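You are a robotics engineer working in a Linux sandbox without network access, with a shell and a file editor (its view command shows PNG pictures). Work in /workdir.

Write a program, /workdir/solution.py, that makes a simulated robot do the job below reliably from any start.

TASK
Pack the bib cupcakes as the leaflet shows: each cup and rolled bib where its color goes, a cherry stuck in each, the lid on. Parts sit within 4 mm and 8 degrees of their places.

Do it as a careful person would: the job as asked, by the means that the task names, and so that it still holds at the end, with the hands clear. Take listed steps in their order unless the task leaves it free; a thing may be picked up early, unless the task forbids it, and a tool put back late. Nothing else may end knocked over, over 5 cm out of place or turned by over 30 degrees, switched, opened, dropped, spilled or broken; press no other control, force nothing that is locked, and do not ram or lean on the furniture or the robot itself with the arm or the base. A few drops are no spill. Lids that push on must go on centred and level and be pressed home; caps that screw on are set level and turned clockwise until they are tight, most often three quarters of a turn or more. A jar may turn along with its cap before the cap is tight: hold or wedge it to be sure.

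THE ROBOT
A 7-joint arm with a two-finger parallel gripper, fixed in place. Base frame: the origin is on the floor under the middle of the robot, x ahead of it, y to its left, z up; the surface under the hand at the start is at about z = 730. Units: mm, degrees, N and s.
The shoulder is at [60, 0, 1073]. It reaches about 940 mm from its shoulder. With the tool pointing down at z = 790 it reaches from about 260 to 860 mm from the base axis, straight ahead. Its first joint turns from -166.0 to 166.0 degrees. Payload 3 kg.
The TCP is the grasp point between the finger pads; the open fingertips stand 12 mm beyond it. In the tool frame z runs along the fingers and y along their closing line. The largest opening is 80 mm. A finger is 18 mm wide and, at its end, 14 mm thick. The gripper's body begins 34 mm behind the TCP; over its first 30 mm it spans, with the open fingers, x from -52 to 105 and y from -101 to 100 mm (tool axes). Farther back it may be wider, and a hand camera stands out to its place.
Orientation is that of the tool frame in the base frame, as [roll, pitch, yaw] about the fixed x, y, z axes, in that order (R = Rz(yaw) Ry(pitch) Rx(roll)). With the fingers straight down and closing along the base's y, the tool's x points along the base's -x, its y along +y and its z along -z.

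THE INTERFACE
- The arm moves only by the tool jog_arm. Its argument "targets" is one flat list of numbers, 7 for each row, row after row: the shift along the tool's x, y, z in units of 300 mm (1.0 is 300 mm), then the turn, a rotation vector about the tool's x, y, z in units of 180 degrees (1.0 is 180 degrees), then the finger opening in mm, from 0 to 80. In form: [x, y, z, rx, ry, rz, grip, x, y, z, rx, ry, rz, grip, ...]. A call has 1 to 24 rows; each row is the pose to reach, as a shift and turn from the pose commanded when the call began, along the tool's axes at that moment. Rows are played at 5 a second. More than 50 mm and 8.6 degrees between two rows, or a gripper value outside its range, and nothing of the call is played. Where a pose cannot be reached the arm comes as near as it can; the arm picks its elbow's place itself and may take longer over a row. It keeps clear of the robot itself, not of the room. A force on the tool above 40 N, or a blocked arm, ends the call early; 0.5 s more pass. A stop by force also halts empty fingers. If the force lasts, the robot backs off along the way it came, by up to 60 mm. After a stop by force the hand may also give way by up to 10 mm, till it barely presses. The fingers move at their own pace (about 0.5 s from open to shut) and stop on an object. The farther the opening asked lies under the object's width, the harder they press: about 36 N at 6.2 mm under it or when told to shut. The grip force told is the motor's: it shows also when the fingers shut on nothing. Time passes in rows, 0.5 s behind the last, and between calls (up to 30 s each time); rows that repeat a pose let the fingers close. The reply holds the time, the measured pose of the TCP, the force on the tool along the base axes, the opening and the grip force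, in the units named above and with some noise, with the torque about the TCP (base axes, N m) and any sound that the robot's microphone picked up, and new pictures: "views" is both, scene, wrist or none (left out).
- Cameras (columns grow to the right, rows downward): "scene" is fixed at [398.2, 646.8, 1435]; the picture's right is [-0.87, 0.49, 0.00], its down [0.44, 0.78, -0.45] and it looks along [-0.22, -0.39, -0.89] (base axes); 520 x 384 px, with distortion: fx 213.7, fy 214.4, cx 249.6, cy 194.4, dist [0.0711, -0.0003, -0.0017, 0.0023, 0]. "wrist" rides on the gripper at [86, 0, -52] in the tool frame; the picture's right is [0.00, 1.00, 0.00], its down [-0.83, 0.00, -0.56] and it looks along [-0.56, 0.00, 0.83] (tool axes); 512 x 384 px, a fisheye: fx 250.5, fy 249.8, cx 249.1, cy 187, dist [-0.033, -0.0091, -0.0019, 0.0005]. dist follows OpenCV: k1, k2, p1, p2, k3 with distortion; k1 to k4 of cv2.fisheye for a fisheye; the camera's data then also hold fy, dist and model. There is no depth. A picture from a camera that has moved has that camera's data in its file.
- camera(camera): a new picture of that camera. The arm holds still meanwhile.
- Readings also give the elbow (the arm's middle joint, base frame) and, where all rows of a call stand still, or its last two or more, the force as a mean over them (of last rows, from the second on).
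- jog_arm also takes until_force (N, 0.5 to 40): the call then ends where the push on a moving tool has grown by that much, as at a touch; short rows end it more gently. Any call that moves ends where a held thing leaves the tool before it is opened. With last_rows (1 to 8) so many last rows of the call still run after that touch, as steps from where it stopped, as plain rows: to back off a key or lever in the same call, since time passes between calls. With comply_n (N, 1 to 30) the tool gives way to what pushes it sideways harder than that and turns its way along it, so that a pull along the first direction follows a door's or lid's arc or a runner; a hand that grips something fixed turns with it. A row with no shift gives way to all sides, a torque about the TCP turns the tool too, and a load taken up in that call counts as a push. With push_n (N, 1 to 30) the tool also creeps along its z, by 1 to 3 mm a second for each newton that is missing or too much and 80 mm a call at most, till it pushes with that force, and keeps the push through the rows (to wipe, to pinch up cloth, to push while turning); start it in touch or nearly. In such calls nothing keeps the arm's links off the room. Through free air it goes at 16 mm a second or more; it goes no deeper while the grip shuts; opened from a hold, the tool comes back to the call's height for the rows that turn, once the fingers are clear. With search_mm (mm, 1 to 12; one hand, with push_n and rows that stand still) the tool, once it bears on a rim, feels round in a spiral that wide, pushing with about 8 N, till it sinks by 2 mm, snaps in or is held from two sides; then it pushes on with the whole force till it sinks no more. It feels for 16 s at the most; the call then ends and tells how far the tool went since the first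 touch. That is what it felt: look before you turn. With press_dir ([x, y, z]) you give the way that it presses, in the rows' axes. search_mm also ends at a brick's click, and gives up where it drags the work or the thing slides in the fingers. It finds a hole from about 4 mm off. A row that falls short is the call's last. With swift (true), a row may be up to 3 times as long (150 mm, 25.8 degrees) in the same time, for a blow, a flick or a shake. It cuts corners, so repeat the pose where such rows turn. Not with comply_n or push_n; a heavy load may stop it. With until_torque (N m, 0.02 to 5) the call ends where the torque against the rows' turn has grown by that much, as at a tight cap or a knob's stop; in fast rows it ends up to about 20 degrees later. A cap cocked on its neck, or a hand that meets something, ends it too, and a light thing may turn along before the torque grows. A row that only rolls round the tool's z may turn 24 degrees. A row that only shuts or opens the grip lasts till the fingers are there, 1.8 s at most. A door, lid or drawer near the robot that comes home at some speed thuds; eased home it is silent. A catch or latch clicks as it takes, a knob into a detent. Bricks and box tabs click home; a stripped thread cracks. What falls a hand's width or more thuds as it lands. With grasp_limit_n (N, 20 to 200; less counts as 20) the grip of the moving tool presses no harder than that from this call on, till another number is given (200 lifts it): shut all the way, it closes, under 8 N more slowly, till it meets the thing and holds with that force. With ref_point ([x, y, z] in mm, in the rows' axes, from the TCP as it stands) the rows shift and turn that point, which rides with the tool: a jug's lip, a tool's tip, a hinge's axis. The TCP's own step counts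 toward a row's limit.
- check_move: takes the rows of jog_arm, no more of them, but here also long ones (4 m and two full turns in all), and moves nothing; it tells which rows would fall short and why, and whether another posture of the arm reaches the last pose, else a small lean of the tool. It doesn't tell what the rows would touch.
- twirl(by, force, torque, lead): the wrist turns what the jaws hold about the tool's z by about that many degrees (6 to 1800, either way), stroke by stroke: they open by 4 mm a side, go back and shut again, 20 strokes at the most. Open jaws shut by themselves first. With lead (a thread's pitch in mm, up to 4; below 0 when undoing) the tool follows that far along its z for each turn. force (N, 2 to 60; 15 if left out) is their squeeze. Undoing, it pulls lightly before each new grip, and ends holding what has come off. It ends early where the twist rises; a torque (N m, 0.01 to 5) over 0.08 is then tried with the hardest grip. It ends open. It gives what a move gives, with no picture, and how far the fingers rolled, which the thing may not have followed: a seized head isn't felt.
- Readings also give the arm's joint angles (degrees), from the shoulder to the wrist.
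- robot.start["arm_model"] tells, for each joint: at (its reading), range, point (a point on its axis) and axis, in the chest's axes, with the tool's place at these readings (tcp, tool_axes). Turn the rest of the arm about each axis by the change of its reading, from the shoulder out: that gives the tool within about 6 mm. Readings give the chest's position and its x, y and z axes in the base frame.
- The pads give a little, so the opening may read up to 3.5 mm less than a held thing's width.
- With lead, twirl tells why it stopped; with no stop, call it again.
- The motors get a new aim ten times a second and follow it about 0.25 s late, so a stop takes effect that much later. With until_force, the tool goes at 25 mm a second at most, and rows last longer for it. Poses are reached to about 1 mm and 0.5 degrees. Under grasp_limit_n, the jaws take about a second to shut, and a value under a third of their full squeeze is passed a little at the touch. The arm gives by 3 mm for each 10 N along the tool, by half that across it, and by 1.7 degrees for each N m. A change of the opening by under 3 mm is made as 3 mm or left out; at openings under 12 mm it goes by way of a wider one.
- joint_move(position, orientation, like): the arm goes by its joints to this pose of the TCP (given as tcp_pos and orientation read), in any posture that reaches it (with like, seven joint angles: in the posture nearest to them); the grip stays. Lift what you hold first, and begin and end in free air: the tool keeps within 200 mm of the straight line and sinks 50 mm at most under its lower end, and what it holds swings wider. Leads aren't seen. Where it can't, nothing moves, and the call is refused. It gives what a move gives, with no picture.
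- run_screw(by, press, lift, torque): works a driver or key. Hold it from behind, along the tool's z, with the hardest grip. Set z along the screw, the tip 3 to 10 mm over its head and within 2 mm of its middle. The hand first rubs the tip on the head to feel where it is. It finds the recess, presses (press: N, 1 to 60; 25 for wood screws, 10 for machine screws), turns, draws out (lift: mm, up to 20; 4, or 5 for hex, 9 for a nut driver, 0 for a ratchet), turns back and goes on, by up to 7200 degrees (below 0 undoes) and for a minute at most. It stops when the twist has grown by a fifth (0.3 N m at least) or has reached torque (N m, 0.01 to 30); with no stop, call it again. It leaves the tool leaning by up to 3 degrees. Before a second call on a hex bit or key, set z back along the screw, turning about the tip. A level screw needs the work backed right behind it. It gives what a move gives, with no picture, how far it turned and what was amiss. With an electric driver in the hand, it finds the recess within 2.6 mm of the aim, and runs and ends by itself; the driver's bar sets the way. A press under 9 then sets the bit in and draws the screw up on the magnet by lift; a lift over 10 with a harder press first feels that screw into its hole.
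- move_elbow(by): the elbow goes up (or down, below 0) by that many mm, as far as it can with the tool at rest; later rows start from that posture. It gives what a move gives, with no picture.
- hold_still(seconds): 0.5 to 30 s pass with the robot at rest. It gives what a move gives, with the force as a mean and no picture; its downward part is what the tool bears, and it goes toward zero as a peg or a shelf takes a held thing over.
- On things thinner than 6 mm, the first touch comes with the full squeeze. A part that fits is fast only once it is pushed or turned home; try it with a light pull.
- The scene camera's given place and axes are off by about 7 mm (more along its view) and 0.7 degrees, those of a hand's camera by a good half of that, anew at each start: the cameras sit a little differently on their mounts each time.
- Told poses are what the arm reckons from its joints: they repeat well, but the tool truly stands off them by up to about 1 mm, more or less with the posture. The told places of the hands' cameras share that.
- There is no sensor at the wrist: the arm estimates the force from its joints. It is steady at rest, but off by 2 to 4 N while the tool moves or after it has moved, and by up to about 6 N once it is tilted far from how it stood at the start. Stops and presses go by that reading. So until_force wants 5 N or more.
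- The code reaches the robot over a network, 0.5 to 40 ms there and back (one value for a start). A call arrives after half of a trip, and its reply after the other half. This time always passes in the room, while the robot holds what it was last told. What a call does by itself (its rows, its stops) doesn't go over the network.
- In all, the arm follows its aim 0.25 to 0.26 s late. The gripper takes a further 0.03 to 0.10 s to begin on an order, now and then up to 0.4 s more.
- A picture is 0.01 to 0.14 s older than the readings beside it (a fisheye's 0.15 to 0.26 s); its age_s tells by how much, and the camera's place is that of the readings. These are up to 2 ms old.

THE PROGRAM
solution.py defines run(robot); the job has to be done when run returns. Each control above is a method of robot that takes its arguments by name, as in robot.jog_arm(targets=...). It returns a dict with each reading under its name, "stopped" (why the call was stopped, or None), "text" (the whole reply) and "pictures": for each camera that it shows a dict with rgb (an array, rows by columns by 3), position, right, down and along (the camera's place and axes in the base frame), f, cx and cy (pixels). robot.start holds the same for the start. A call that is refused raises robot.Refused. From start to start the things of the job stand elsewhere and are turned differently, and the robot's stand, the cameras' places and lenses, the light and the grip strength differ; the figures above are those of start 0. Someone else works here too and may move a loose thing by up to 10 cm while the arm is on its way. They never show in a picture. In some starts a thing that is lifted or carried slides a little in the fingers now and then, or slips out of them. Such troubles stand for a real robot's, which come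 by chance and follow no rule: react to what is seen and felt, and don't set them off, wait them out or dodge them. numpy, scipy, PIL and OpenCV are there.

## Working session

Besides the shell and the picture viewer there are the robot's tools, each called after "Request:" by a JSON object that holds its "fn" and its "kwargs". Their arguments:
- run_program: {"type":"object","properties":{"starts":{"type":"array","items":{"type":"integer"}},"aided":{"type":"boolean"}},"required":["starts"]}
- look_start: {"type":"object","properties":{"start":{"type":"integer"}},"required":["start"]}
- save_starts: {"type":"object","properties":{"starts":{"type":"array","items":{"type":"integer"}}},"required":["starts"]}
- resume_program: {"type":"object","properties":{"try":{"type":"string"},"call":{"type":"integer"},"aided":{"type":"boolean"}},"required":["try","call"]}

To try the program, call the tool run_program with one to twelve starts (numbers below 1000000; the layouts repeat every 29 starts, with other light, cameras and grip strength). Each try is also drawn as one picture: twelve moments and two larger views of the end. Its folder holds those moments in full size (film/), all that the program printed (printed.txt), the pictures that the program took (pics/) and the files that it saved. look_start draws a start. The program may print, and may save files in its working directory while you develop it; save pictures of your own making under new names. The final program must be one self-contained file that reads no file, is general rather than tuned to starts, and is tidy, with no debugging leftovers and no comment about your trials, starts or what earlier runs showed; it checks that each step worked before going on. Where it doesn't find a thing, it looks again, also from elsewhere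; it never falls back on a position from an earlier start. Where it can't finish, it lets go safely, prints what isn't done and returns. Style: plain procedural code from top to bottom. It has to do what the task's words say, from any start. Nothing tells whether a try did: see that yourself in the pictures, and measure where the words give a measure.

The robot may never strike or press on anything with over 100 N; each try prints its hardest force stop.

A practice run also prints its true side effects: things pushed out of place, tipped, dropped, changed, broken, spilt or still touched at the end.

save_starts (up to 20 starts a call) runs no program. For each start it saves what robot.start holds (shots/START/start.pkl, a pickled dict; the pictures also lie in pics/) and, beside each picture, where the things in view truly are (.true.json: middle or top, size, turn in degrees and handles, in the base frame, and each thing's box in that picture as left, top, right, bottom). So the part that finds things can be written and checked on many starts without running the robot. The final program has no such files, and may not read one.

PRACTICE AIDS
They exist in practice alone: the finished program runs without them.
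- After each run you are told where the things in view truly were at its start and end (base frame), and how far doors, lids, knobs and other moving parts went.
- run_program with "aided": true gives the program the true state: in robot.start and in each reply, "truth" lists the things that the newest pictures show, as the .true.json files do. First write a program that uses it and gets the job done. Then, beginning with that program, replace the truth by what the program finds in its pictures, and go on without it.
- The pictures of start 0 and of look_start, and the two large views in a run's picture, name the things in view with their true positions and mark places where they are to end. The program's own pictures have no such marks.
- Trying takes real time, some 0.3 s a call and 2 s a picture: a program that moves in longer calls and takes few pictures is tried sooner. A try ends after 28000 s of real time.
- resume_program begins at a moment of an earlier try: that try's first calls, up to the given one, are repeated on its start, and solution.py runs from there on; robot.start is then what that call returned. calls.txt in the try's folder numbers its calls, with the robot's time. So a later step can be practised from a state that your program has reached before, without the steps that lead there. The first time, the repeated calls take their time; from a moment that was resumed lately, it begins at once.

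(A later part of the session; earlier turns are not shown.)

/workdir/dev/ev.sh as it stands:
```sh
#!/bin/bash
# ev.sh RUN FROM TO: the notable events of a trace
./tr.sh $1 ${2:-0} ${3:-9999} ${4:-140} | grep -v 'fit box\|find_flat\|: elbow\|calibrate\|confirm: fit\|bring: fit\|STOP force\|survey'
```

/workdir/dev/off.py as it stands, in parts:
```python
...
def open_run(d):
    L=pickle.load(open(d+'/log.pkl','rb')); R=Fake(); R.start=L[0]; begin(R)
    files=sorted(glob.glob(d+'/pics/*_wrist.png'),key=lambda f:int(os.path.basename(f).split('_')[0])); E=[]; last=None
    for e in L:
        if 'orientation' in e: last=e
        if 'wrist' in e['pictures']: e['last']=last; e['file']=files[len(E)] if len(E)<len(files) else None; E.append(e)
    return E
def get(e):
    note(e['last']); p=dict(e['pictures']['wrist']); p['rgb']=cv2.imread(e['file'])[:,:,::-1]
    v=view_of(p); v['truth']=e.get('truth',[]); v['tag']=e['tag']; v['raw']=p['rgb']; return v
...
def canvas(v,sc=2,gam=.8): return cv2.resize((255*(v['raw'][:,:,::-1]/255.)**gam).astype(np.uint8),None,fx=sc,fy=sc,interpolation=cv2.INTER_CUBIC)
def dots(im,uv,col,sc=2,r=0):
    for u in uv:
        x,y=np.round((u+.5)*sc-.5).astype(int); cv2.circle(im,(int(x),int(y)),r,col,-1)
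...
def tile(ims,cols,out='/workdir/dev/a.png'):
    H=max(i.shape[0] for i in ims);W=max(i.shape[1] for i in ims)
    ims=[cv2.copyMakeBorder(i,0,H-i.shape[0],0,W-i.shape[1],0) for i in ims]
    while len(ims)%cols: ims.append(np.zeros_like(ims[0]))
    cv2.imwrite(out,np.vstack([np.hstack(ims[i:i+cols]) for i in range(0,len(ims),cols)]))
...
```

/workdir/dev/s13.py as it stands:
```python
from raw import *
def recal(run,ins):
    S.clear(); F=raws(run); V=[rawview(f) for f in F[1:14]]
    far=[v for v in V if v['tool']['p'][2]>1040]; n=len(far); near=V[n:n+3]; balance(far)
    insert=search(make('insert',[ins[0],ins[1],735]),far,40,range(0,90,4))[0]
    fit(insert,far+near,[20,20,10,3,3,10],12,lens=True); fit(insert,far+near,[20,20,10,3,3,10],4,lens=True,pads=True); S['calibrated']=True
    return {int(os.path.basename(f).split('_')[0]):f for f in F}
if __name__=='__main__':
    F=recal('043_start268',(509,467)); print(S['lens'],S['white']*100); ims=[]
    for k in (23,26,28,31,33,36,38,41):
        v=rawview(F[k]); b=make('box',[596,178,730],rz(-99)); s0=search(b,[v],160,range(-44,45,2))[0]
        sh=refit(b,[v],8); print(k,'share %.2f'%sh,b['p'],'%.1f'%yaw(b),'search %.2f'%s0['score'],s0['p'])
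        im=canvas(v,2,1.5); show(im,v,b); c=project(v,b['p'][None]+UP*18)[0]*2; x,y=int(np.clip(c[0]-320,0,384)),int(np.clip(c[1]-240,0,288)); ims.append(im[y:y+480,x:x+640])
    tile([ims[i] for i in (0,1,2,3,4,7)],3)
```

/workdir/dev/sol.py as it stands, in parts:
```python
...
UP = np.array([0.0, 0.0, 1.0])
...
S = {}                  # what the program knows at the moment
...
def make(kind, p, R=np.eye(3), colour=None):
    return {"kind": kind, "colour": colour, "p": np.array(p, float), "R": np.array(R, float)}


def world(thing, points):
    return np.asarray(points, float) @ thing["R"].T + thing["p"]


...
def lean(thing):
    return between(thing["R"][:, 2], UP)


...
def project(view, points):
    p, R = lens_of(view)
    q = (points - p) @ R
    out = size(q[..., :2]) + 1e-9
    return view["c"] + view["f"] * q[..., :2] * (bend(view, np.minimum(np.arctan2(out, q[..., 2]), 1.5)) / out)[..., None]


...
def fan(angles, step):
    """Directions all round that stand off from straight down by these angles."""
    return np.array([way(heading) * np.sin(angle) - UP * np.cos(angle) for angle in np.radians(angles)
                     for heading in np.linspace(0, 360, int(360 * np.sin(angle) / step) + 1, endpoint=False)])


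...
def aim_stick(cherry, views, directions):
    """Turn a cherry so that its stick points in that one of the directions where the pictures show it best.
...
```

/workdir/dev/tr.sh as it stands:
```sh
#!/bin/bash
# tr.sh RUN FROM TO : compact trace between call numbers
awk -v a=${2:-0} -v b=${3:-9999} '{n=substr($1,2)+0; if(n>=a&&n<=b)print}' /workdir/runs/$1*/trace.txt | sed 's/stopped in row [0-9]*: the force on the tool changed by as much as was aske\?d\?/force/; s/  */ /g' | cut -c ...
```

```bash
cd /workdir; cat src/d_find.py
```

```text
# ---------------------------------------------------------------- reading the pictures

def fan(angles, step):
    """Directions all round that stand off from straight down by these angles."""
    return np.array([way(heading) * np.sin(angle) - UP * np.cos(angle) for angle in np.radians(angles)
                     for heading in np.linspace(0, 360, int(360 * np.sin(angle) / step) + 1, endpoint=False)])


def heart_marks(box, view):
    """For each wall that the picture shows well, by its quarter turns from the front: how clear a heart is on it."""
    marks, eye = {}, lens_of(view)[0]
    for quarter in range(4):
        wall = dict(box, R=box["R"] @ rz(90 * quarter))
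        strip = world(wall, grid(range(-70, 71, 2), [-84.5], [8, 11, 14]))
        middle = world(wall, [0, -84.5, 11])
        if size(np.diff(project(view, np.array([middle - UP * 11, middle + UP * 11])), axis=0))[0] > 9 \
                and local(wall, eye)[1] < -110 and in_sight(view, strip, box).mean() > 0.95:
            warm = sample(shade(view, "warm"), project(view, strip)).reshape(-1, 3).mean(1)
            marks[quarter] = np.convolve(warm[30:41], np.ones(4) / 4, "valid").max() - np.median(warm)
    return marks


def legs_mark(insert, views):
    """Above 0 if the insert's folded legs, and so its tab, run along its x axis; below 0 if across."""
    total = weights = 1e-9
    for view, quarter in itertools.product(views, range(4)):
        side = dict(insert, R=insert["R"] @ rz(90 * quarter))
        points = world(side, grid(range(-50, 51, 5), [-77.2], [8]))
        seen = in_sight(view, points, insert) & (local(side, lens_of(view)[0])[1] < -77)
        high = size(project(view, points + UP * 10) - project(view, points))
        weight = seen * np.maximum(high - 1.2, 0)
        total += (-1) ** quarter * weight @ (2 * sample(shade(view, "yellow"), project(view, points)) - 1)
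        weights += weight.sum()
    return total / weights


def showing(thing, views):
    """The share of a cup, bib or cherry that shows its colour where it is thought to be; None if it is out of sight."""
    spread = grid([-1, 0, 1], [-1, 0, 1], [0])
    points = world(thing, {"cup": spread * 12 + UP * 36, "bib": spread * 10 + UP * 48, "cherry": spread * 3}[thing["kind"]])
    values = np.concatenate([sample(shade(view, thing["colour"]), project(view, points))[in_sight(view, points, thing)]
                             for view in views])
    return values.mean() if len(values) > 4 else None


def aim_stick(cherry, views, directions):
    """Turn a cherry so that its stick points in that one of the directions where the pictures show it best.

    Returns how plainly it shows there.
    """
    run, along, beyond, count = np.r_[12:34, 36:42], 0, 0, 6
    points = cherry["p"] + run[:, None, None] * directions
    for view in views:
        eye = lens_of(view)[0]
        side = 4.5 * unit(np.cross(directions, eye - cherry["p"]))
        on, left, right = (sample(shade(view, "wood"), project(view, points + s * side)) for s in (0, 1, -1))
        beside_ball = size(np.cross(cherry["p"] - points, unit(eye - points))) > BALL + 1
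        seen = sample(view["open"], project(view, points)) * beside_ball
        contrast = (on - np.maximum(left, right)) * seen
        along, count = along + contrast[run < STICK].sum(0), count + seen[run < STICK].sum(0)
        beyond += np.maximum(contrast[run > STICK].mean(0), 0) / len(views)
    marks = along / count - beyond / 2
    cherry["R"] = align(-UP, directions[marks.argmax()])
    return marks.max()


def floor_at(p):
    """Height of the surface that a loose thing at this place rests on."""
    return TRAY_FLOOR if (abs(local(S["tray"], p)[:2]) < [130, 185]).all() else TABLE


def refit(thing, views, reach=8.0):
    """Fit a thing that rests where it is thought to, within what its support allows."""
    spread = {"tray": [5, 5, 0.01, 0.01, 0.01, 3], "insert": [9, 9, 1, 1, 1, 5], "lid": [9, 9, 0.2, 0.2, 0.2, 5],
              "cherry": [5, 5, 0.01, 0.01, 0.01, 3]}.get(thing["kind"], [9, 9, 0.01, 0.01, 0.01, 5])
    thing["share"] = fit(thing, views, spread, reach)
    return thing["share"]


def posed(thing, middle, heading, angle):
    """A copy of a round thing with its middle at a place and its axis leaning by an angle towards a heading."""
    R = rz(heading) @ turn([0, angle, 0])
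    return dict(thing, R=R, p=middle - R[:, 2] * MIDDLE[thing["kind"]])


def rested(thing):
    """A copy of a round thing, raised or lowered until it touches the tray or the table."""
    angle = np.radians(lean(thing))
    height = max(r * np.sin(angle) - z * np.cos(angle) for r, z in PROFILES[thing["kind"]])
    return dict(thing, p=np.r_[thing["p"][:2], floor_at(middle_of(thing)) + height])


def find_loose(kind, colour, count, views, middle, extent):
    """The cups or bibs of a colour that the pictures show standing or lying outside the box."""
    found = []
    for thing in search(make(kind, np.r_[middle[:2], TRAY_FLOOR], colour=colour), views, extent, count=count + 3, apart=40):
        if thing["score"] > 0.4 and min(abs(local(S[key], thing["p"])[:2]).max() for key in ("box", "lid")) > 100:
            upright = [rested(dict(thing, p=thing["p"] + shift)) for shift in (0, *(9 * way(a) for a in (0, 120, 240)))]
            best = max(upright, key=lambda each: refit(each, views, 12))
            if best["share"] < 0.7 and len(found) < count:
                lying = [rested(posed(thing, middle_of(thing), heading, 81)) for heading in range(0, 360, 30)]
                best = max([best] + lying, key=lambda each: refit(each, views, 12) - 0.12 * (lean(each) > 45))
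            if best["share"] > 0.35 and all(size(middle_of(best) - middle_of(other)) > 35 for other in found):
                found.append(best)
    return sorted(found, key=lambda thing: -thing["score"] - thing["share"])[:count]


def blocks():
    """Where the balls of the cherries are when they stand straight in their blocks."""
    return world(S["tray"], [[x, y, IN_BLOCK] for x, y in HOLDERS])


def find_cherries(count, views, middle, extent):
    """The cherries that stand in their blocks or lie about, from pictures that were taken from different places."""
    found, views = [], [dict(view, open=view["open"].copy()) for view in views]
    for view in views:
        cover(view, world(S["box"], grid([-80, 80], [-80, 80], [BOX_TOP, 80])), 0)
    for place in blocks():
        cherry = search(make("cherry", place, colour="red"), views, 5)[0]
        shares = [showing(cherry, [view]) for view in views]
        if cherry["score"] > 0.5 and all(share is None or share > 0.5 for share in shares):
            found.append(cherry)
    for cherry in found:
        for view in views:
            cover(view, world(cherry, corners("cherry")[:24] * 0.8), 1)
    lying = search(make("cherry", np.r_[middle[:2], TRAY_FLOOR + BALL - 2], colour="red"), views, extent, count=12, apart=14)
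    for cherry in lying:
        if cherry["score"] > 0.4 and all(distance(S[key], cherry["p"]) > 12 for key in ("box", "lid", "leaflet")):
            cherry["p"][2] = floor_at(cherry["p"]) + BALL
            if refit(cherry, views, 5) > 0.15:
                aim_stick(cherry, views, fan([78], 4))
                found.append(cherry)
    return found[:count]


# ---------------------------------------------------------------- looking round

def overlook(p, height, ahead=0.27, turns=(0, 35, -35, 70)):
    """Poses from which the camera sees a place well, the best first."""
    poses = [aimed(p, bearing(p) + angle, tilt) for angle in turns for tilt in (0, -10, 10, -20, 20, 30)]
    return [shifted(pose, axes(pose) @ [ahead * height, 0, -height]) for pose in poses]


def hides(pose, p):
    """Whether something stands between a place and the camera, with the tool at a pose."""
    points, eye = p + grid([-4, 4], [-4, 4], [0]), world(tool_at(pose), CAMERA)
    return any(hidden(thing, points, eye, 0.0).any() for thing in S["things"]
               if thing["kind"] not in ("lid", "leaflet") and distance(thing, p) > 0)


def visit(poses):
    """A picture from the first of these poses that the arm gets to, as a list: empty if it gets to none."""
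    if not travel(poses):
        return []
    square_up()
    view = look()
    if S["load"] is not None and S["load"]["kind"] != "lid":
        cover(view, shell(outside(view["tool"], S["load"])))
    return [view]


def keep(thing):
    """Enter the only thing of its kind."""
    S["things"] = [other for other in S["things"] if other["kind"] != thing["kind"]] + [thing]
    S[thing["kind"]] = thing


def forget(thing):
    S["things"] = [other for other in S["things"] if other is not thing]


def glance(angle):
    return visit([aimed(way(angle) * 450 + UP * 1060, angle)])


def find_large(kind, views):
    """The best match for the tray, insert, lid or leaflet round the box."""
    box = S["box"]["p"]
    if kind == "leaflet":
        model = make(kind, box + way(bearing(box)) * 220, turn([58, 0, 0]))
        return search(model, views, 220, bearing(box) - 90 + np.arange(-45, 46, 3))[0]
    if kind == "tray":
        return search(make(kind, box), views, 500, range(0, 360, 4))[0]
    return search(make(kind, box + UP * 5), views, 560, range(0, 90, 4))[0]


def survey():
    """Look over the table from high up until the box and what stands round it are found."""
    start = bearing(S["pose"])
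    angles, views, boxes, wanted = [], [], [], [start]
    while wanted and len(angles) < 10:
        angles.append(wanted[0])
        views += glance(wanted[0])
        balance(views)
        boxes += search(make("box", way(wanted[0]) * 650 + UP * TABLE), views[-1:], 520, range(0, 90, 5))
        box = max(boxes, key=lambda thing: thing["score"])
        wanted = [bearing(box["p"]) + angle for angle in (0, -27, 27) if box["score"] > 0.7]
        wanted += [start + angle for angle in (45, -45) if box["score"] < 0.85]
        wanted = [angle for angle in wanted if min(abs(angle - np.array(angles))) > 10]
    keep(search(make("box", box["p"]), views, 60, range(0, 90, 2))[0])
    for kind, least in ("tray", 1.0), ("insert", 0.5), ("lid", 0.45), ("leaflet", 0.85):
        thing = find_large(kind, views)
        for angle in -50, 50:
            if thing["score"] < least:
                views += glance(bearing(box["p"]) + angle)
                thing = find_large(kind, views)
        if thing["score"] < 0.85 * least and kind != "leaflet":
            raise Trouble("the %s was not found" % kind)
        keep(thing)
    outline = np.vstack([shell(S[kind]) for kind in ("box", "tray", "insert", "lid")] + [S["leaflet"]["p"], UP])
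    S["area"] = cv2.convexHull(outline[:, :2].astype(np.float32))
    return views


def calibrate(far):
    """Measure how the hand's camera sits on its mount, from pictures of the insert from all round."""
    insert, near = S["insert"], []
    for angle, tilt in (-90, -25), (0, 0), (90, 0):
        heading = bearing(insert["p"]) + angle
        near += visit([aimed(insert["p"] + UP * up + way(heading) * tilt / 2.5, heading + more, tilt)
                       for more in (0, -20, 20) for up in (115, 140, 165)])
    fit(insert, far + near, [20, 20, 10, 3, 3, 10], 12, lens=True)
    fit(insert, far + near, [20, 20, 10, 3, 3, 10], 4, lens=True, pads=True)
    if len(near) < 2 or min(fit(dict(insert), [view], [0.01] * 6, 1.2) for view in near) < 0.7:
        S["lens"] = np.zeros(6)
        raise Trouble("the pictures of the insert do not agree")
    S["calibrated"] = True
    if legs_mark(insert, far + near) < 0:
        insert["R"] = insert["R"] @ rz(90)
    for kind, turns in ("box", range(-6, 7)), ("tray", range(-6, 7)), ("lid", range(-6, 7)), ("leaflet", range(-6, 7, 2)):
        keep(search(S[kind], far, 25, turns)[0])
    refit(S["lid"], far + near, 6)


def move_box(box):
    """Enter the box's new place; what is packed goes with it."""
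    for thing in S["things"]:
        if thing.get("packed"):
            thing.update(outside(box, inside(S["box"], thing)))
    S["box"].update(box)


def track_box(views, reach=6.0, least=0.4):
    """Measure the box again where it was. Returns whether it is there."""
    box = dict(S["box"])
    found = bool(views) and refit(box, views, reach) > least
    if found:
        move_box(box)
    return found


def follow_up(thing, views):
    """Measure a thing again that may have shifted a little. Returns whether the pictures show it well enough."""
    again = dict(thing)
    found = bool(views) and fit(again, views, [2, 2, 0.01, 0.01, 0.01, 1], 3.5) > 0.6
    if found:
        thing.update(again)
    return found


def find_box():
    """Look for the box round its last place, from more and more sides."""
    old, views = dict(S["box"]), []
    for aside, least in (0, 0.6), (170, 0.55), (-170, 0.45):
        views += visit(overlook(old["p"] + way(bearing(old["p"]) + 90) * aside, 280))
        move_box(search(old, views, 160, range(-44, 45, 2))[0] if views else old)
        if S["box"]["score"] > 0.6 and track_box(views, 8, least):
            return
    move_box(old)
    raise Trouble("the box was not found")


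def find_front():
    """Look at the walls of the box until the heart shows, and turn the box's frame to that wall."""
    box, plain = S["box"], []
    for quarter in sorted(range(4), key=lambda q: abs(wrap(yaw(box) + 90 * q + 60 - bearing(box["p"])))):
        heading = yaw(box) + 90 * quarter + 90
        views = visit([aimed(box["p"] + UP * 120 - way(heading) * back, heading, tilt)
                       for back, tilt in ((70, 0), (70, -12), (55, -12), (55, -25), (30, -25))])
        if views and not track_box(views, 10):
            find_box()
            raise Trouble("the box has moved")
        mark = heart_marks(box, views[0]).get(quarter) if views else None
        if mark is not None and mark > 0.12:
            break
        if mark is not None and mark < 0.05:
            plain.append(quarter)
    else:
        if len(plain) != 3:
            raise Trouble("the heart on the box was not found")
        quarter = 6 - sum(plain)
    box["R"] = box["R"] @ rz(90 * quarter)
    S["front"] = True


def find_flat(kind):
    """Look for the insert or the lid round its last place, where it may lie askew on something."""
    old, views = S[kind], []
    place = np.r_[old["p"][:2], TABLE]
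    for aside in 0, 150, -150:
        views += visit(overlook(place + way(bearing(place) + 90) * aside, 270))
        if len(views) > 1:
            starts = [search(make(kind, place + UP * z), views, 220, range(0, 90, 3))[0] for z in (5, 22, 40)]
            thing, level = dict(max(starts, key=lambda start: start["score"])), starts[0]
            for reach in 14, 6:
                thing["share"] = fit(thing, views, [10, 10, 10, 8, 8, 5], reach)
            if refit(level, views) > thing["share"] - 0.1:
                thing = level
            if thing["score"] > 0.35 and thing["share"] > 0.55:
                if kind == "insert" and legs_mark(thing, views) < 0:
                    thing["R"] = thing["R"] @ rz(90)
                keep(thing)
                return thing
    raise Trouble("the %s was not found" % kind)


def sort_of(thing):
    return thing["kind"], thing["colour"]


def lose(thing):
    """Count a thing as loose, and as one that has to be looked for near its place."""
    thing["packed"], S["lost"][sort_of(thing)] = None, thing


def missing(sort):
    """How many things of a kind and colour are not packed yet."""
    return sum(task[:2] == sort for task in open_tasks())


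def track_tray(views):
    """Measure the tray again near its last place. Returns whether it is there."""
    tray = search(S["tray"], views, 130, range(-30, 31, 2))[0] if views else {"score": 0}
    found = tray["score"] > 0.85 and refit(tray, views) > 0.3
    if found:
        keep(tray)
    return found


def read_tray(sort):
    """Look over the tray afresh and enter what is on it. Returns the loose things of one kind and colour."""
    views, found = [], []
    for angle, ahead, height in (0, 0.27, 225), (70, 0.1, 215), (-45, 0.27, 260), (140, 0.2, 300):
        views += visit(overlook(S["tray"]["p"] + UP * 5, height, ahead, [angle, angle * 0.7 + 15]))
        if len(views) < (2 if sort[0] == "cherry" else 1):
            continue
        track_tray(views)
        S["things"] = [thing for thing in S["things"] if thing["kind"] not in ROUND or thing.get("packed")]
        middle, complete = S["tray"]["p"], True
        for other in [("bib", bib) for _, _, bib in PLAN] + [("cup", "brown"), ("cup", "white")]:
            found = find_loose(*other, missing(other), views, middle, 290) if missing(other) else []
            complete &= len(found) == missing(other) and all(lean(thing) < 45 for thing in found)
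            S["things"] += found
        if sort[0] == "cherry":
            S["things"] += find_cherries(missing(sort), views, middle, 290)
        else:
            S["things"] += [make("cherry", place, colour="red") for place in blocks()]
        found = [thing for thing in S["things"] if sort_of(thing) == sort and not thing.get("packed")]
        if found and (complete or len(views) > 1):
            break
    return found


def views_round(p, height, ahead=0.0):
    """Pictures of a place from two sides."""
    def picture(turns):
        return visit(sorted(overlook(p, height, ahead, turns), key=lambda pose: hides(pose, p)))

    S["opening"] = 80.0
    views = picture([np.clip(S["pose"][3] - bearing(p), -40, 130), 45, 0, 100, -50, 150])
    first = S["pose"][3] - bearing(p)
    side = 1 if first < 45 else -1
    return views + picture([first + side * angle for angle in (100, 70, -70, 45, -100, -45)])


def clashes(thing):
    """Whether a cup or bib, placed so, would reach into the table, the walls of the box or the plate of the insert."""
    points = world(thing, [way(angle) * r + UP * z for r, z in PROFILES[thing["kind"]] for angle in range(0, 360, 20)])
    off_holes = size(abs(local(S["insert"], points)[:, :2]) - 40.5) > 30
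    return (distance(S["insert"], points)[off_holes] < -3).any() or distance(S["box"], points).min() < -2.5 \
        or points[:, 2].min() < TABLE - 5


def examine(thing):
    """Find a round thing's place and attitude afresh from two sides, whatever it rests on. Returns the pictures."""
    middle, kind = middle_of(thing), thing["kind"]
    views = views_round(middle, 75 if kind == "cherry" else 110)
    if len(views) < 2:
        raise Trouble("no way to look at the %s" % name(thing))
    if kind == "cherry":
        best = max((search(dict(thing, p=middle + UP * z, R=np.eye(3)), views, 20)[0] for z in range(-12, 13, 3)),
                   key=lambda each: each["score"])
        fit(best, views, [4, 4, 4, 0.01, 0.01, 0.01], 4)
        best["mark"] = aim_stick(best, views, fan(range(36, 111, 4), 4))
        off = min(abs(best["p"][2] - TABLE - height) for height in (IN_BLOCK, IN_BIB))
        if best["mark"] < 0.52 - 0.06 * min(off, 4):        # at any other height it can hardly be standing
            best["R"] = np.eye(3)
    else:
        same = dict(thing)
        starts = [posed(thing, middle, heading, angle) for angle, step in ((0, 360), (40, 60), (81, 30), (112, 45))
                  for heading in range(0, 360, step)]
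        for start, reach in itertools.product(starts, (12, 4)):
            start["share"] = fit(start, views, [8, 8, 8, 12, 12, 12], reach, make("frame", middle_of(start)))
        refit(same, views)
        for start in starts + [same]:
            start["share"] *= not clashes(start)
        best = max(starts + [same], key=lambda start: start["share"] + 0.12 * (start is same))
    if best["score"] < 0.7 if kind == "cherry" else best["share"] < 0.5:
        raise Trouble("the %s is not where it was" % name(thing))
    thing.update(best)
    return views


def spots_near(sort, place):
    """Where two pictures of a place seem to show a round thing: on the table, on the tray or in the box."""
    views = views_round(place, 240, 0.2)
    for view, thing in itertools.product(views, S["things"]):
        if sort_of(thing) == sort:
            cover(view, shell(thing), 1)
    low, step, high = (6, 8, 72) if sort[0] == "cherry" else (-2, 12, 50)
    areas = [(place + UP * low, 240)]
    if size(S["box"]["p"] - place) < 260:
        areas += [(np.r_[S["box"]["p"][:2], TRAY_FLOOR + z], 85) for z in range(low + step, high, step)]
    spots = [spot for middle, extent in areas if views
             for spot in search(make(sort[0], middle, colour=sort[1]), views, extent, count=4)
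             if spot["score"] > 0.35 and min(distance(S[key], middle_of(spot)) for key in ("box", "lid", "leaflet")) > 3]
    spots.sort(key=lambda spot: -spot["score"])
    return [spot for i, spot in enumerate(spots) if all(size(spot["p"] - other["p"]) > 35 for other in spots[:i])]


def find_near(sort, place):
    """Look for a round thing near a place. Returns None if it is not there."""
    for thing in spots_near(sort, np.r_[place[:2], TRAY_FLOOR])[:3]:
        S["things"].append(thing)
        try:
            examine(thing)
            lose(thing)
            return thing
        except Trouble:
            forget(thing)
    return None


def find_fallen(sort, place):
    """Look for a round thing near a place, and then farther and farther from it."""
    others = [way(bearing(S["box"]["p"]) + angle) * reach + UP * place[2]
              for reach, angles in ((430, (-80, -40, 0, 40, 80)), (760, (-65, -39, -13, 13, 39, 65))) for angle in angles]
    others = [p for p in others if over_work(p) and size(p - place) > 120]
    for middle in [place] + sorted(others, key=lambda p: size(p - place)):
        thing = find_near(sort, middle)
        if thing is not None:
            return thing
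    raise Trouble("no %s was found" % name(make(sort[0], place, colour=sort[1])))


def measure_stick(cherry):
    """Find which way the stick of a lying cherry points, from both of its sides."""
    planes = []
    for angles in (90, 60, 120), (-90, -60, -120), (0,), (180,):
        headings = [bearing(cherry["R"][:, 2]) + angle - bearing(cherry["p"]) for angle in angles]
        poses = [pose for pose in overlook(cherry["p"], 70, 0, headings) if not hides(pose, cherry["p"])]
        for view in visit(poses) if len(planes) < 2 else []:
            cherry["p"] = search(dict(cherry, R=np.eye(3)), [view], 12)[0]["p"]
            refit(cherry, [view], 3)
            if aim_stick(cherry, [view], fan([78], 4)) < 0.15 or fit(cherry, [view], [5, 5, 0.01, 3, 3, 3], 2) < 0.5:
                raise Trouble("the cherry is not where it was")
            planes.append(unit(np.cross(lens_of(view)[0] - cherry["p"], cherry["R"][:, 2])))
    if len(planes) == 2 and size(np.cross(*planes)) > 0.3:
        axis = unit(np.cross(*planes))
        cherry["R"] = align(UP, axis * np.sign(axis @ cherry["R"][:, 2]))
    if 70 < lean(cherry) < 85 and abs(rested(cherry)["p"][2] - cherry["p"][2]) < 3:
        cherry.update(rested(posed(cherry, cherry["p"], bearing(cherry["R"][:, 2]), 78)))
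```

```bash
cd /workdir/dev; ./ev.sh 047_start1016 300 560 | head -120
```

```text
c304 p84 : stick at [801.2 247. 743.8] lean 78
c304 p84 : plan None 0.0s
c304 p84 : plan None 0.2s
c309 p84 : swept to [785. 256.9 743.8]
c313 p86 : examine cherry [789.7 256. 741.9] at [789.7 256. 741.9] lean 84 {'score': 0.94, 'share': 0.95, 'mark': 0.51}
c319 p88 : stick at [790. 256.8 743.8] lean 78
c319 p88 : plan None 0.1s
c319 p88 : plan None 0.2s
c319 p88 sweep: TROUBLE the cherry cannot be freed
c324 p90 : tray [('cherry*', 0.41), ('cherry*', 0.47)]
c330 p92 : stick at [790.4 255.3 743.8] lean 78
c330 p92 : plan None 0.0s
c330 p92 : plan None 0.2s
c330 p92 sweep: TROUBLE the cherry cannot be freed
c333 p93 recover: fit pink bib 0.75 at [439.2 379.8 737. ] lean 0
c338 p95 : tray [('cherry*', 0.32), ('cherry*', 0.45)]
c344 p97 : stick at [790.2 255.6 743.8] lean 78
c344 p97 : plan None 0.0s
c344 p97 : plan None 0.2s
c344 p97 sweep: TROUBLE the cherry cannot be freed
c357 p102 : tray [('cherry*', 0.38), ('cherry*', 0.48)]
c363 p104 : stick at [789.6 255.2 743.8] lean 78
c363 p104 : plan None 0.0s
c363 p104 : plan None 0.2s
c363 p104 sweep: TROUBLE the cherry cannot be freed
c366 p105 recover: fit pink bib 0.79 at [439.1 379.7 737. ] lean 0
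c370 p107 : tray [('cherry*', 0.38), ('cherry*', 0.43)]
c375 p109 : stick at [770.9 283.3 743.8] lean 78
c375 p109 : plan None 0.2s
c377 p110 take/check_near: fit cherry 0.90 at [771. 283.4 743.8] lean 78
c377 p110 take/check_near: fit tray 0.77 at [651.1 237.6 730. ] lean 0
c382 p110 lay_out: took cherry pose [771. 283. 834. -63. 0. -0.] w 16.4 j [ 37. 60. -24. 65. 24. 60. 75.]
c391 p112 : examine cherry [593.9 181.7 743.7] at [593.9 181.7 743.7] lean 80 {'score': 0.95, 'share': 0.9, 'mark': 0.85}
c396 p114 : stick at [594.1 181.2 743.8] lean 78
c398 p115 take/check_near: fit cherry 0.96 at [594.3 182. 743.8] lean 78
c398 p115 take/check_near: fit tray 0.00 at [651.1 237.6 730. ] lean 0
c403 p115 : took cherry pose [594. 182. 838. 63. -39. 0.] w 16.6 j [ 38. 40. -14. 97. -14. 76. -31.]
c404 p116 : load [-5.2 -0.4 6.3] [-0.63, 0.0, -0.78] w 16.6 at [594.4 181.7 829.3] lean 78 0.96 0.96 1
c406 p117 bring: load [-5.2 0.1 5.6] [-0.63, 0.0, -0.78] w 16.6 at [438.6 379.4 842.1] lean 0 0.9 0.9 1
c406 p117 bring/lower: MISS [ -0.4 1.3 3.3 0. -26.9 -2.4]
c408 p117 bring: seated pose [439.4 374.2 808.6 98.2 11.9 -2.7] dz 3.8 j [ 41. 24. 5. 135. 26. 14. -78.]
c415 p119 confirm: examine cherry [440. 381.5 798.6] at [440. 381.5 798.6] lean 64 {'score': 0.89, 'share': 0.96, 'mark': 0.69}
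c415 p119 confirm: TROUBLE the cherry is not in its place
c421 p121 : tray [('cherry*', 0.44), ('cherry*', 0.26)]
c427 p123 find_fallen/find_near: spots [440. 381.5 735. ] [([440.0, 381.0, 797.0], 0.85)]
c431 p125 find_fallen/find_near: examine cherry [438.4 378.6 801.7] at [438.4 378.6 801.7] lean 56 {'score': 0.88, 'mark': 0.67}
c435 p127 : stick at [438.6 378.8 801.7] lean 55
c437 p128 take/check_near: fit cherry 0.65 at [439.2 379.2 801.7] lean 55
c437 p128 take/check_near: fit tray 1.00 at [649.9 238.8 730. ] lean 0
c442 p128 : took cherry pose [439. 379. 894. 101. -39. -0.] w 16.6 j [ 33. 29. 24. 107. -38. 81. -26.]
c443 p129 : load [-5.1 -0.2 5.8] [-0.28, 0.0, -0.96] w 16.6 at [439.1 379.7 886.2] lean 56 0.81 0.81 1
c445 p130 bring: load [-5.1 0.3 5.9] [-0.28, 0.01, -0.96] w 16.6 at [437.9 380.1 842.4] lean 1 0.82 0.82 1
c447 p130 bring: seated pose [442.3 374. 808.1 113.4 16.4 0.8] dz 0.2 j [ 4. 30. 36. 132. -3. 19. -76.]
c454 p132 confirm: examine cherry [436.9 379.3 804.4] at [436.9 379.3 804.4] lean 0 {'score': 0.89, 'share': 0.65, 'mark': 0.11}
c459 p134 : tray [('cherry*', 0.47)]
c465 p136 : stick at [789.7 254.9 743.8] lean 78
c465 p136 : plan None 0.0s
c467 p137 take/check_near: fit cherry 0.97 at [789.6 255.2 743.8] lean 78
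c467 p137 take/check_near: fit tray 1.00 at [650.2 238.8 730. ] lean 0
c472 p137 lay_out: took cherry pose [786. 254. 834. 27. -0. 0.] w 16.2 j [ 25. 58. -9. 64. 9. 59. -12.]
c481 p139 : examine cherry [594.1 183.1 742.4] at [594.1 183.1 742.4] lean 84 {'score': 0.93, 'share': 0.97, 'mark': 0.84}
c486 p141 : stick at [595.1 181.2 743.8] lean 78
c488 p142 take/check_near: fit cherry 0.94 at [594.4 182.2 743.8] lean 78
c488 p142 take/check_near: fit tray 0.00 at [650.2 238.8 730. ] lean 0
c493 p142 : took cherry pose [594. 182. 837. 62. -39. 0.] w 16.6 j [ 36. 40. -12. 96. -14. 77. -30.]
c494 p143 : load [-5.1 0.1 6.8] [-0.63, -0.0, -0.78] w 16.6 at [594.1 181.7 828.8] lean 78 0.98 0.98 1
c496 p144 bring: load [-5.1 -0.2 6.1] [-0.63, -0.0, -0.78] w 16.6 at [389.6 443.2 840.6] lean 0 0.96 0.96 1
c496 p144 bring/lower: MISS [ 0.3 1.2 2.8 0. -22.2 5.1]
c498 p144 bring: seated pose [389.8 436.7 807.6 97.8 16.6 4.7] dz 2.3 j [ 54. 26. -1. 129. 44. 22. -85.]
c505 p146 confirm: examine cherry [389.4 444.5 798.3] at [389.4 444.5 798.3] lean 64 {'score': 0.95, 'share': 0.94, 'mark': 0.57}
c505 p146 confirm: TROUBLE the cherry is not in its place
c511 p148 find_near: spots [389.4 444.5 735. ] [([390.0, 443.0, 797.0], 0.91)]
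c515 p150 find_near: examine cherry [388.4 442.4 801.5] at [388.4 442.4 801.5] lean 56 {'score': 0.94, 'mark': 0.6}
c520 p152 : stick at [388.8 442.6 801.5] lean 16
c520 p152 take: plan None 0.2s
c520 p152 take: TROUBLE no way to take the cherry
c523 p153 recover: fit yellow bib 0.00 at [388.6 443.2 737. ] lean 0
c527 p155 find_near: spots [388.8 442.6 735. ] [([389.0, 443.0, 797.0], 0.89)]
c531 p157 find_near: examine cherry [388.8 442.8 801.1] at [388.8 442.8 801.1] lean 56 {'score': 0.94, 'mark': 0.55}
c533 p158 measure_stick: TROUBLE the cherry is not where it was
c546 p163 find_near: spots [388.5 443.1 735. ] [([388.0, 445.0, 797.0], 0.91)]
c550 p165 find_near: examine cherry [388.2 444.8 799.7] at [388.2 444.8 799.7] lean 60 {'score': 0.93, 'mark': 0.55}
c554 p167 : stick at [389.7 442.9 799.7] lean 57
c554 p167 : plan None 0.1s
c554 p167 lay_out/take: plan (array([389.7, 442.9, 806.7, 91.3, -0. , 0. ]), 34) 3.4s
c556 p168 take/check_near: fit cherry 0.84 at [389.2 444.1 799.7] lean 57
c556 p168 take/check_near: fit tray 0.00 at [650.2 238.8 730. ] lean 0
c556 p168 lay_out/take: plan (array([389.2, 444.1, 806.7, 91.7, -0. , 0. ]), 34) 3.6s
```

```bash
cd /workdir/dev; cat v1.py; cat raw.py; cat v2.py
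```

```text
# cache per clean run: lens, white, box pose, tool poses
from s13 import *
from u2 import toolpose
from multiprocessing import Pool
def num(f): return int(os.path.basename(f).split('_')[0])
def one(d):
    run=os.path.basename(d)
    try:
        S.clear(); F=raws(run); P={num(f):(f,toolpose(f)) for f in F}
        V=[rawview(f) for f in F[1:16]]; far=[v for v in V if v['tool']['p'][2]>1040]; balance(far)
        ins=[p for f,p in P.values() if abs(p[2]-885)<4 and abs(p[4])<3]; c=np.median(ins,0)[:2]
        i=search(make('insert',[*c,735]),far,560,range(0,90,4))[0]['p']; recal(run,i)
        f=[f for f,p in P.values() if abs(p[2]-885)<4 and size(p[:2]-c)<8][-3]; v=rawview(f)
        b=search(make('box',[*c,730]),[v],12,range(0,90,2))[0]; s=refit(b,[v],8)
        return run,dict(lens=S['lens'],white=S['white'],box=b,share=s,P=P)
    except Exception as e: return run,None
if __name__=='__main__':
    C=pickle.load(open('v1.pkl','rb')) if os.path.exists('v1.pkl') else {}
    D=[d for d in sorted(glob.glob('/workdir/runs/0*')) if os.path.basename(d)[:3]>='032' and os.path.basename(d) not in C and os.path.isdir(d+'/pics')]
    with Pool(2) as p: C.update(dict(p.map(one,D)))
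    pickle.dump(C,open('v1.pkl','wb')); print(len(C),[k for k,v in C.items() if v is None or v['share']<.4])
# views from a clean run (no log): tool pose from the camera's data
from off import *
def raws(d):
    return sorted(glob.glob(glob.glob('/workdir/runs/%s*'%d)[0]+'/pics/*_wrist.png'),key=lambda f:int(os.path.basename(f).split('_')[0]))
def rawview(f,width=80):
    p=json.load(open(f[:-3]+'json')); p['rgb']=cv2.imread(f)[:,:,::-1]; r,dn,al=(np.array(p[k]) for k in('right','down','along'))
    R=Rotation.from_matrix(np.array([-.83*dn-.56*al,r,-.56*dn+.83*al]).T).as_matrix()
    S.setdefault('things',[]); S.setdefault('lens',np.zeros(6)); S.setdefault('calibrated',False)
    S['pose']=pose_of(np.array(p['position'])-R@[86,0,-52],R); S['width']=width
    v=view_of(p); v['raw']=p['rgb']; return v
from v1 import *
C=pickle.load(open('v1.pkl','rb'))
def use(run):
    c=C[run]; S.clear(); S.update(lens=c['lens'].copy(),white=c['white'],calibrated=True,things=[]); return c
def pairs(run):
    c=C[run]; L=list(c['P'].items()); slots=world(c['box'],grid([-40.5,40.5],[-40.5,40.5],[73.7]))
    for (a,(f,p)),(b,(g,q)) in zip(L,L[1:]):
        d=size(slots[:,:2]-p[:2])
        if abs(p[2]-878)<6 and abs(q[2]-878)<6 and d.min()<9 and size(p[:2]-q[:2])<4 and abs(p[3]-q[3])>40: yield a,f,g,slots[d.argmin()]
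def one(run):
    if C[run] is None: return []
    c=use(run); out=[]
    for a,f,g,slot in pairs(run):
        views=[rawview(f),rawview(g)]; b=dict(c['box']); sb=refit(b,views,6); slot=world(b,local(c['box'],slot))
        best=max((search(make('cherry',slot+UP*z,colour='red'),views,20)[0] for z in range(-12,13,3)),key=lambda e:e['score'])
        sh=fit(best,views,[4,4,4,.01,.01,.01],4)
        m=[aim_stick(dict(best),w,fan(range(36,111,4),4)) for w in (views,views[:1],views[1:])]
        out.append(dict(run=run,n=a,f=f,g=g,off=best['p']-slot,score=best['score'],share=sh,m=m,p=best['p'],box=b))
    return out
if __name__=='__main__':
    with Pool(2) as p: R=sum(p.map(one,list(C)),[])
    pickle.dump(R,open('v2.pkl','wb')); z=np.array([r['off'][2] for r in R]); print(len(R),np.percentile(z,[1,2,5,25,50,75,95,99]))
    print(np.percentile([r['m'][0] for r in R],[50,90,97,99])*100,np.percentile([max(r['m'][1:]) for r in R],[50,90,97,99])*100)
    for r in sorted(R,key=lambda r:r['off'][2]):
        if r['off'][2]<-1.5 or r['m'][0]>.45 or max(r['m'])>.7: print(r['run'],r['n'],r['off'],'%.2f %.2f'%(r['score'],r['share']),np.round(r['m'],2).tolist())
```

```bash
cd /workdir/dev; ./ev.sh 047_start1015 335 375 | head -30; ./ev.sh 047_start304 305 335 | head; cat off.py | head -60; cat s13.py | head -40; grep -h "examine cherry" ../runs/047*/trace.txt | awk '{print $1,$2,$3,$6,$7,$8,$(NF-6),$(NF-4),$(NF-2),$NF}' | grep -v ' 74[0-9]\.' | head -70
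```

```text
c336 p94 bring: load [-4.2 0.7 5.9] [-0.69, -0.22, -0.69] w 16.6 at [344.3 541.8 842.3] lean 0 0.94 0.94 1
c338 p94 bring: seated pose [348.1 547. 811.3 226.4 44. -14.3] dz 6.2 j [ 25. 76. 55. 62. -26. 100. -153.]
c345 p96 confirm: examine cherry [343.4 542.7 804.3] at [343.4 542.7 804.3] lean 56 {'score': 0.95, 'share': 1.0, 'mark': 0.53}
c345 p96 confirm: TROUBLE the cherry is not in its place
c351 p98 find_near: spots [343.4 542.7 735. ] [([345.0, 543.0, 805.0], 0.92)]
c355 p100 find_near: examine cherry [343.1 542.8 803.8] at [343.1 542.8 803.8] lean 0 {'score': 0.95, 'mark': 0.39}
c359 p102 take/check_near: fit lid 0.91 at [262.3 828.3 734.4] lean 0
c364 p102 : took lid pose [262. 829. 919. 46. 20. -0.] w 17.8 j [ 85. 63. -15. 48. 2. 52. 33.]
c365 p103 : load [35.2 -0.4 95.2] [-0.35, 0.0, -0.94] w 17.8 at [262.5 828.8 817.5] lean 0 0.75 0.75 1
c367 p104 bring: load [35.8 -0.7 95.5] [-0.36, 0.0, -0.93] w 17.8 at [387.6 502.1 835.7] lean 0 0.73 0.73 1
c369 p104 bring: seated pose [386. 502.9 852.4 91.2 20.8 0.2] dz -1.6 j [ 52. 24. 6. 126. 36. 15. -68.]
c306 p79 bring: load [-5.3 0.6 5.9] [-0.63, -0.0, -0.78] w 16.6 at [338. 412.7 842.3] lean 0 0.94 0.94 1
c306 p79 bring/lower: MISS [ -1.2 0.4 3.1 0. -24.8 3.4]
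c308 p79 bring: seated pose [345.4 413.7 807.9 176.7 14.4 3.3] dz 2.9 j [ 24. 27. 28. 128. -4. 39. -122.]
c315 p81 confirm: examine cherry [339.5 412.4 803. ] at [339.5 412.4 803. ] lean 52 {'score': 0.89, 'share': 1.0, 'mark': 0.56}
c315 p81 confirm: TROUBLE the cherry is not in its place
c321 p83 find_near: spots [339.5 412.4 735. ] [([339.0, 411.0, 805.0], 0.84)]
c325 p85 find_near: examine cherry [338.1 413. 801.4] at [338.1 413. 801.4] lean 56 {'score': 0.89, 'mark': 0.56}
c330 p87 : stick at [337.9 411.6 801.4] lean 64
c332 p88 take/check_near: fit cherry 0.74 at [338. 414.1 801.4] lean 64
c332 p88 take/check_near: fit tray 0.00 at [619.5 200.8 730. ] lean 0
# offline helpers: load recorded runs as views
import sys,os,glob,pickle,json,time,numpy as np,cv2
np.set_printoptions(suppress=True,precision=1,linewidth=170)
src=''.join(open(f).read() for f in sorted(glob.glob('/workdir/src/*.py'))); open('/workdir/dev/sol.py','w').write(src)
sys.path.insert(0,'/workdir/dev')
import sol; from sol import *
KIND={'cupcake box':'box','card insert':'insert','clear lid':'lid','baking cup':'cup','rolled bib':'bib','felt cherry pick':'cherry','bib tray':'tray','bib cupcake leaflet':'leaflet'}
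class Fake: pass
def open_run(d):
    L=pickle.load(open(d+'/log.pkl','rb')); R=Fake(); R.start=L[0]; begin(R)
    files=sorted(glob.glob(d+'/pics/*_wrist.png'),key=lambda f:int(os.path.basename(f).split('_')[0])); E=[]; last=None
    for e in L:
        if 'orientation' in e: last=e
        if 'wrist' in e['pictures']: e['last']=last; e['file']=files[len(E)] if len(E)<len(files) else None; E.append(e)
    return E
def get(e):
    note(e['last']); p=dict(e['pictures']['wrist']); p['rgb']=cv2.imread(e['file'])[:,:,::-1]
    v=view_of(p); v['truth']=e.get('truth',[]); v['tag']=e['tag']; v['raw']=p['rgb']; return v
def from_truth(t):
    k=KIND.get(t['name']); c=np.array(t['centre'],float); R=rz(t['yaw'])
    if k=='cherry':
        if t['tilt']<20: return make(k,c+UP*12.6,colour='red')
        R=R@turn([t['tilt'],0,0]); return make(k,np.r_[(c+R[:,2]*12.7)[:2],743.7],R,'red')
    if k: return make(k,c-UP*{'box':18,'insert':24,'lid':48,'cup':19,'bib':28,'tray':9,'leaflet':0}[k],R)
def truth(v,k=None): return [x for x in map(from_truth,v['truth']) if x and (k is None or x['kind']==k)]
def canvas(v,sc=2,gam=.8): return cv2.resize((255*(v['raw'][:,:,::-1]/255.)**gam).astype(np.uint8),None,fx=sc,fy=sc,interpolation=cv2.INTER_CUBIC)
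def dots(im,uv,col,sc=2,r=0):
    for u in uv:
        x,y=np.round((u+.5)*sc-.5).astype(int); cv2.circle(im,(int(x),int(y)),r,col,-1)
def show(im,v,t,sc=2,r=1):
    P,n,o,s=find_edges(v,t,1.2); uv=project(v,P); ok=abs(o)<np.maximum(s,.8)
    dots(im,uv[ok],(0,255,0),sc,r); dots(im,uv[~ok],(255,0,255),sc,r)
def tile(ims,cols,out='/workdir/dev/a.png'):
    H=max(i.shape[0] for i in ims);W=max(i.shape[1] for i in ims)
    ims=[cv2.copyMakeBorder(i,0,H-i.shape[0],0,W-i.shape[1],0) for i in ims]
    while len(ims)%cols: ims.append(np.zeros_like(ims[0]))
    cv2.imwrite(out,np.vstack([np.hstack(ims[i:i+cols]) for i in range(0,len(ims),cols)]))
RUNS=sorted(glob.glob('/workdir/runs/01[12]_*'))
CAL=pickle.load(open('/workdir/dev/cal.pkl','rb')) if os.path.exists('/workdir/dev/cal.pkl') else {}
def prep(d,cal=True):
    E=open_run(d)
    if cal: S['lens']=CAL[d].copy(); S['calibrated']=True
    V=[get(e) for e in E]; balance([v for v in V if v['tag']=='survey']); return V
def coloured(v,things):
    for t in things:
        if t['kind'] in('cup','bib'):
            P=world(t,grid([-10,0,10],[-10,0,10],[38 if t['kind']=='cup' else 48])); cs=('white','brown') if t['kind']=='cup' else ('blue','green','yellow','pink')
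            t['colour']=max(cs,key=lambda c:sum(sample(shade(w,c)*w['open'],project(w,P)).sum() for w in v))
    return things
from raw import *
def recal(run,ins):
    S.clear(); F=raws(run); V=[rawview(f) for f in F[1:14]]
    far=[v for v in V if v['tool']['p'][2]>1040]; n=len(far); near=V[n:n+3]; balance(far)
    insert=search(make('insert',[ins[0],ins[1],735]),far,40,range(0,90,4))[0]
    fit(insert,far+near,[20,20,10,3,3,10],12,lens=True); fit(insert,far+near,[20,20,10,3,3,10],4,lens=True,pads=True); S['calibrated']=True
    return {int(os.path.basename(f).split('_')[0]):f for f in F}
if __name__=='__main__':
    F=recal('043_start268',(509,467)); print(S['lens'],S['white']*100); ims=[]
    for k in (23,26,28,31,33,36,38,41):
        v=rawview(F[k]); b=make('box',[596,178,730],rz(-99)); s0=search(b,[v],160,range(-44,45,2))[0]
        sh=refit(b,[v],8); print(k,'share %.2f'%sh,b['p'],'%.1f'%yaw(b),'search %.2f'%s0['score'],s0['p'])
        im=canvas(v,2,1.5); show(im,v,b); c=project(v,b['p'][None]+UP*18)[0]*2; x,y=int(np.clip(c[0]-320,0,384)),int(np.clip(c[1]-240,0,288)); ims.append(im[y:y+480,x:x+640])
    tile([ims[i] for i in (0,1,2,3,4,7)],3)
c212 p55 confirm: [425.9 462.9 803.9] 0 0.95, 0.85, 0.18}
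c238 p64 confirm: [425.7 543.1 803.9] 0 0.95, 0.82, 0.27}
c268 p73 confirm: [348.1 460.2 800.8] 52 0.89, 0.99, 0.73}
c279 p77 find_near: [348.6 461.7 801.3] 801.3] 56 0.88, 0.71}
c313 p87 confirm: [347.7 460.1 803.9] 0 0.89, 0.76, 0.26}
c345 p96 confirm: [343.4 542.7 804.3] 56 0.95, 1.0, 0.53}
c355 p100 find_near: [343.1 542.8 803.8] 803.8] 0 0.95, 0.39}
c220 p59 confirm: [500.8 430.9 804.5] 0 0.94, 0.88, 0.09}
c251 p68 confirm: [451.6 496. 802.2] 0 0.94, 1.0, 0.13}
c415 p119 confirm: [440. 381.5 798.6] 64 0.89, 0.96, 0.69}
c431 p125 find_fallen/find_near: [438.4 378.6 801.7] 801.7] 56 0.88, 0.67}
c454 p132 confirm: [436.9 379.3 804.4] 0 0.89, 0.65, 0.11}
c505 p146 confirm: [389.4 444.5 798.3] 64 0.95, 0.94, 0.57}
c515 p150 find_near: [388.4 442.4 801.5] 801.5] 56 0.94, 0.6}
c531 p157 find_near: [388.8 442.8 801.1] 801.1] 56 0.94, 0.55}
c550 p165 find_near: [388.2 444.8 799.7] 799.7] 60 0.93, 0.55}
c594 p177 confirm: [388.8 445.3 801.6] 0 0.94, 0.99, 0.13}
c232 p60 confirm: [422.1 578.4 802. 0 0.93, 1.0, 0.15}
c282 p74 confirm: [342.2 591.8 799.7] 64 0.94, 1.0, 0.8}
c291 p78 find_near: [342.2 591.8 799.5] 799.5] 64 0.95, 0.8}
c338 p90 confirm: [344.5 591.6 803. 0 0.95, 1.0, 0.17}
c381 p103 confirm: [409. 497.9 800.5] 56 0.86, 1.0, 0.82}
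c390 p107 find_near: [408.5 498.6 799.3] 799.3] 60 0.87, 0.77}
c407 p114 find_near: [408.3 498.9 798.7] 798.7] 60 0.88, 0.77}
c430 p123 find_near: [408.2 497.7 798.6] 798.6] 60 0.89, 0.82}
c474 p135 confirm: [409.4 499.5 801.8] 0 0.9, 0.99, 0.13}
c519 p148 confirm: [330.1 512.3 802. 0 0.94, 1.0, 0.16}
c207 p53 confirm: [326.5 470.1 802.8] 0 0.94, 0.65, 0.08}
c234 p62 confirm: [390.8 523.7 802.6] 0 0.93, 0.8, 0.05}
c260 p71 confirm: [274.9 530.6 803.6] 0 0.9, 0.88, 0.2}
c310 p85 confirm: [338. 586.7 800.3] 60 0.94, 1.0, 0.71}
c321 p89 find_near: [337.9 586.9 799.9] 799.9] 60 0.94, 0.7}
c347 p97 confirm: [340.1 588.8 803.8] 0 0.94, 0.5, 0.17}
c212 p53 confirm: [312.4 335.2 804.5] 0 0.93, 0.9, 0.1}
c265 p67 confirm: [390.9 310.9 804. 0 0.94, 1.0, 0.24}
c315 p81 confirm: [339.5 412.4 803. 52 0.89, 1.0, 0.56}
c325 p85 find_near: [338.1 413. 801.4] 801.4] 56 0.89, 0.56}
c349 p92 confirm: [338.6 412.2 805.2] 0 0.9, 0.74, 0.3}
c400 p106 confirm: [415.1 386.6 800.4] 60 0.95, 1.0, 0.61}
c409 p110 find_near: [415.2 386.6 800.6] 800.6] 60 0.93, 0.65}
c432 p117 confirm: [416.5 385.8 805. 0 0.94, 0.74, 0.14}
c215 p56 confirm: [506.4 549.5 803.1] 0 0.94, 0.82, 0.16}
c242 p65 confirm: [431.7 523.2 804. 0 0.94, 0.75, 0.22}
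c273 p74 confirm: [537.2 477.7 799.1] 60 0.89, 1.0, 0.59}
c282 p78 find_near: [537.3 477.3 799.5] 799.5] 60 0.89, 0.6}
c327 p90 confirm: [537.2 475.4 802.5] 0 0.9, 1.0, 0.1}
c377 p104 confirm: [461.9 445.7 799.9] 60 0.95, 1.0, 0.61}
c387 p108 find_near: [462. 445.6 800.1] 800.1] 64 0.94, 0.64}
c411 p115 confirm: [459.8 446.4 804. 0 0.95, 0.81, 0.18}
```

```bash
cd /workdir/dev; cat > w1.py <<'E'
from off import *
import sys
def views_at(run,calls):
    d=glob.glob('/workdir/runs/%s*'%run)[0]; E=open_run(d); out=[]
    for e in E:
        if e['n'] in calls or (e['n']<=calls[-1] and e['n']>=calls[0]):
            S.update({k:v for k,v in e['S'].items() if k in('lens','white','calibrated','things','box','tray','insert','lid','leaflet')})
            out.append(get(e))
    return out
if __name__=='__main__':
    ims=[]
    for run,a,b,p in (('047_start1015',340,345,[343.4,542.7,804.3]),('047_start1015',352,355,[343.4,542.7,804.3]),('047_start304',310,315,[339.5,412.4,803.]),('047_start1016',528,531,[388.8,442.8,801.1])):
        V=views_at(run,[a,b])[-2:]; c=make('cherry',p,colour='red'); m=aim_stick(c,V,fan(range(36,111,4),4)); print(run,len(V),m,lean(c),[aim_stick(dict(c),[v],-c['R'][:,2][None]) for v in V])
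        for v in V:
            im=canvas(v,3,1.); uv=project(v,world(c,np.outer(-np.arange(12,34,3),UP)+0)); u=project(v,c['p'][None])[0]*3
            dots(im,project(v,world(c,np.outer(-np.arange(12,34,3),UP))+0)+[0,6],(255,0,255),3,1)
            x,y=int(u[0])-170,int(u[1])-170; ims.append(im[max(y,0):y+340,max(x,0):x+340])
    tile(ims,4)
E
python w1.py
```

```text
047_start1015 2 0.5270864 56.00000000008706 [np.float32(0.50041085), np.float32(0.41626102)]
047_start1015 2 0.39935723 56.00000000008706 [np.float32(0.40077105), np.float32(0.29376328)]
047_start304 2 0.5557157 52.00000000011308 [np.float32(0.7556096), np.float32(0.18357717)]
047_start1016 2 0.5532232 56.00000000008705 [np.float32(0.52122575), np.float32(0.46667275)]
```

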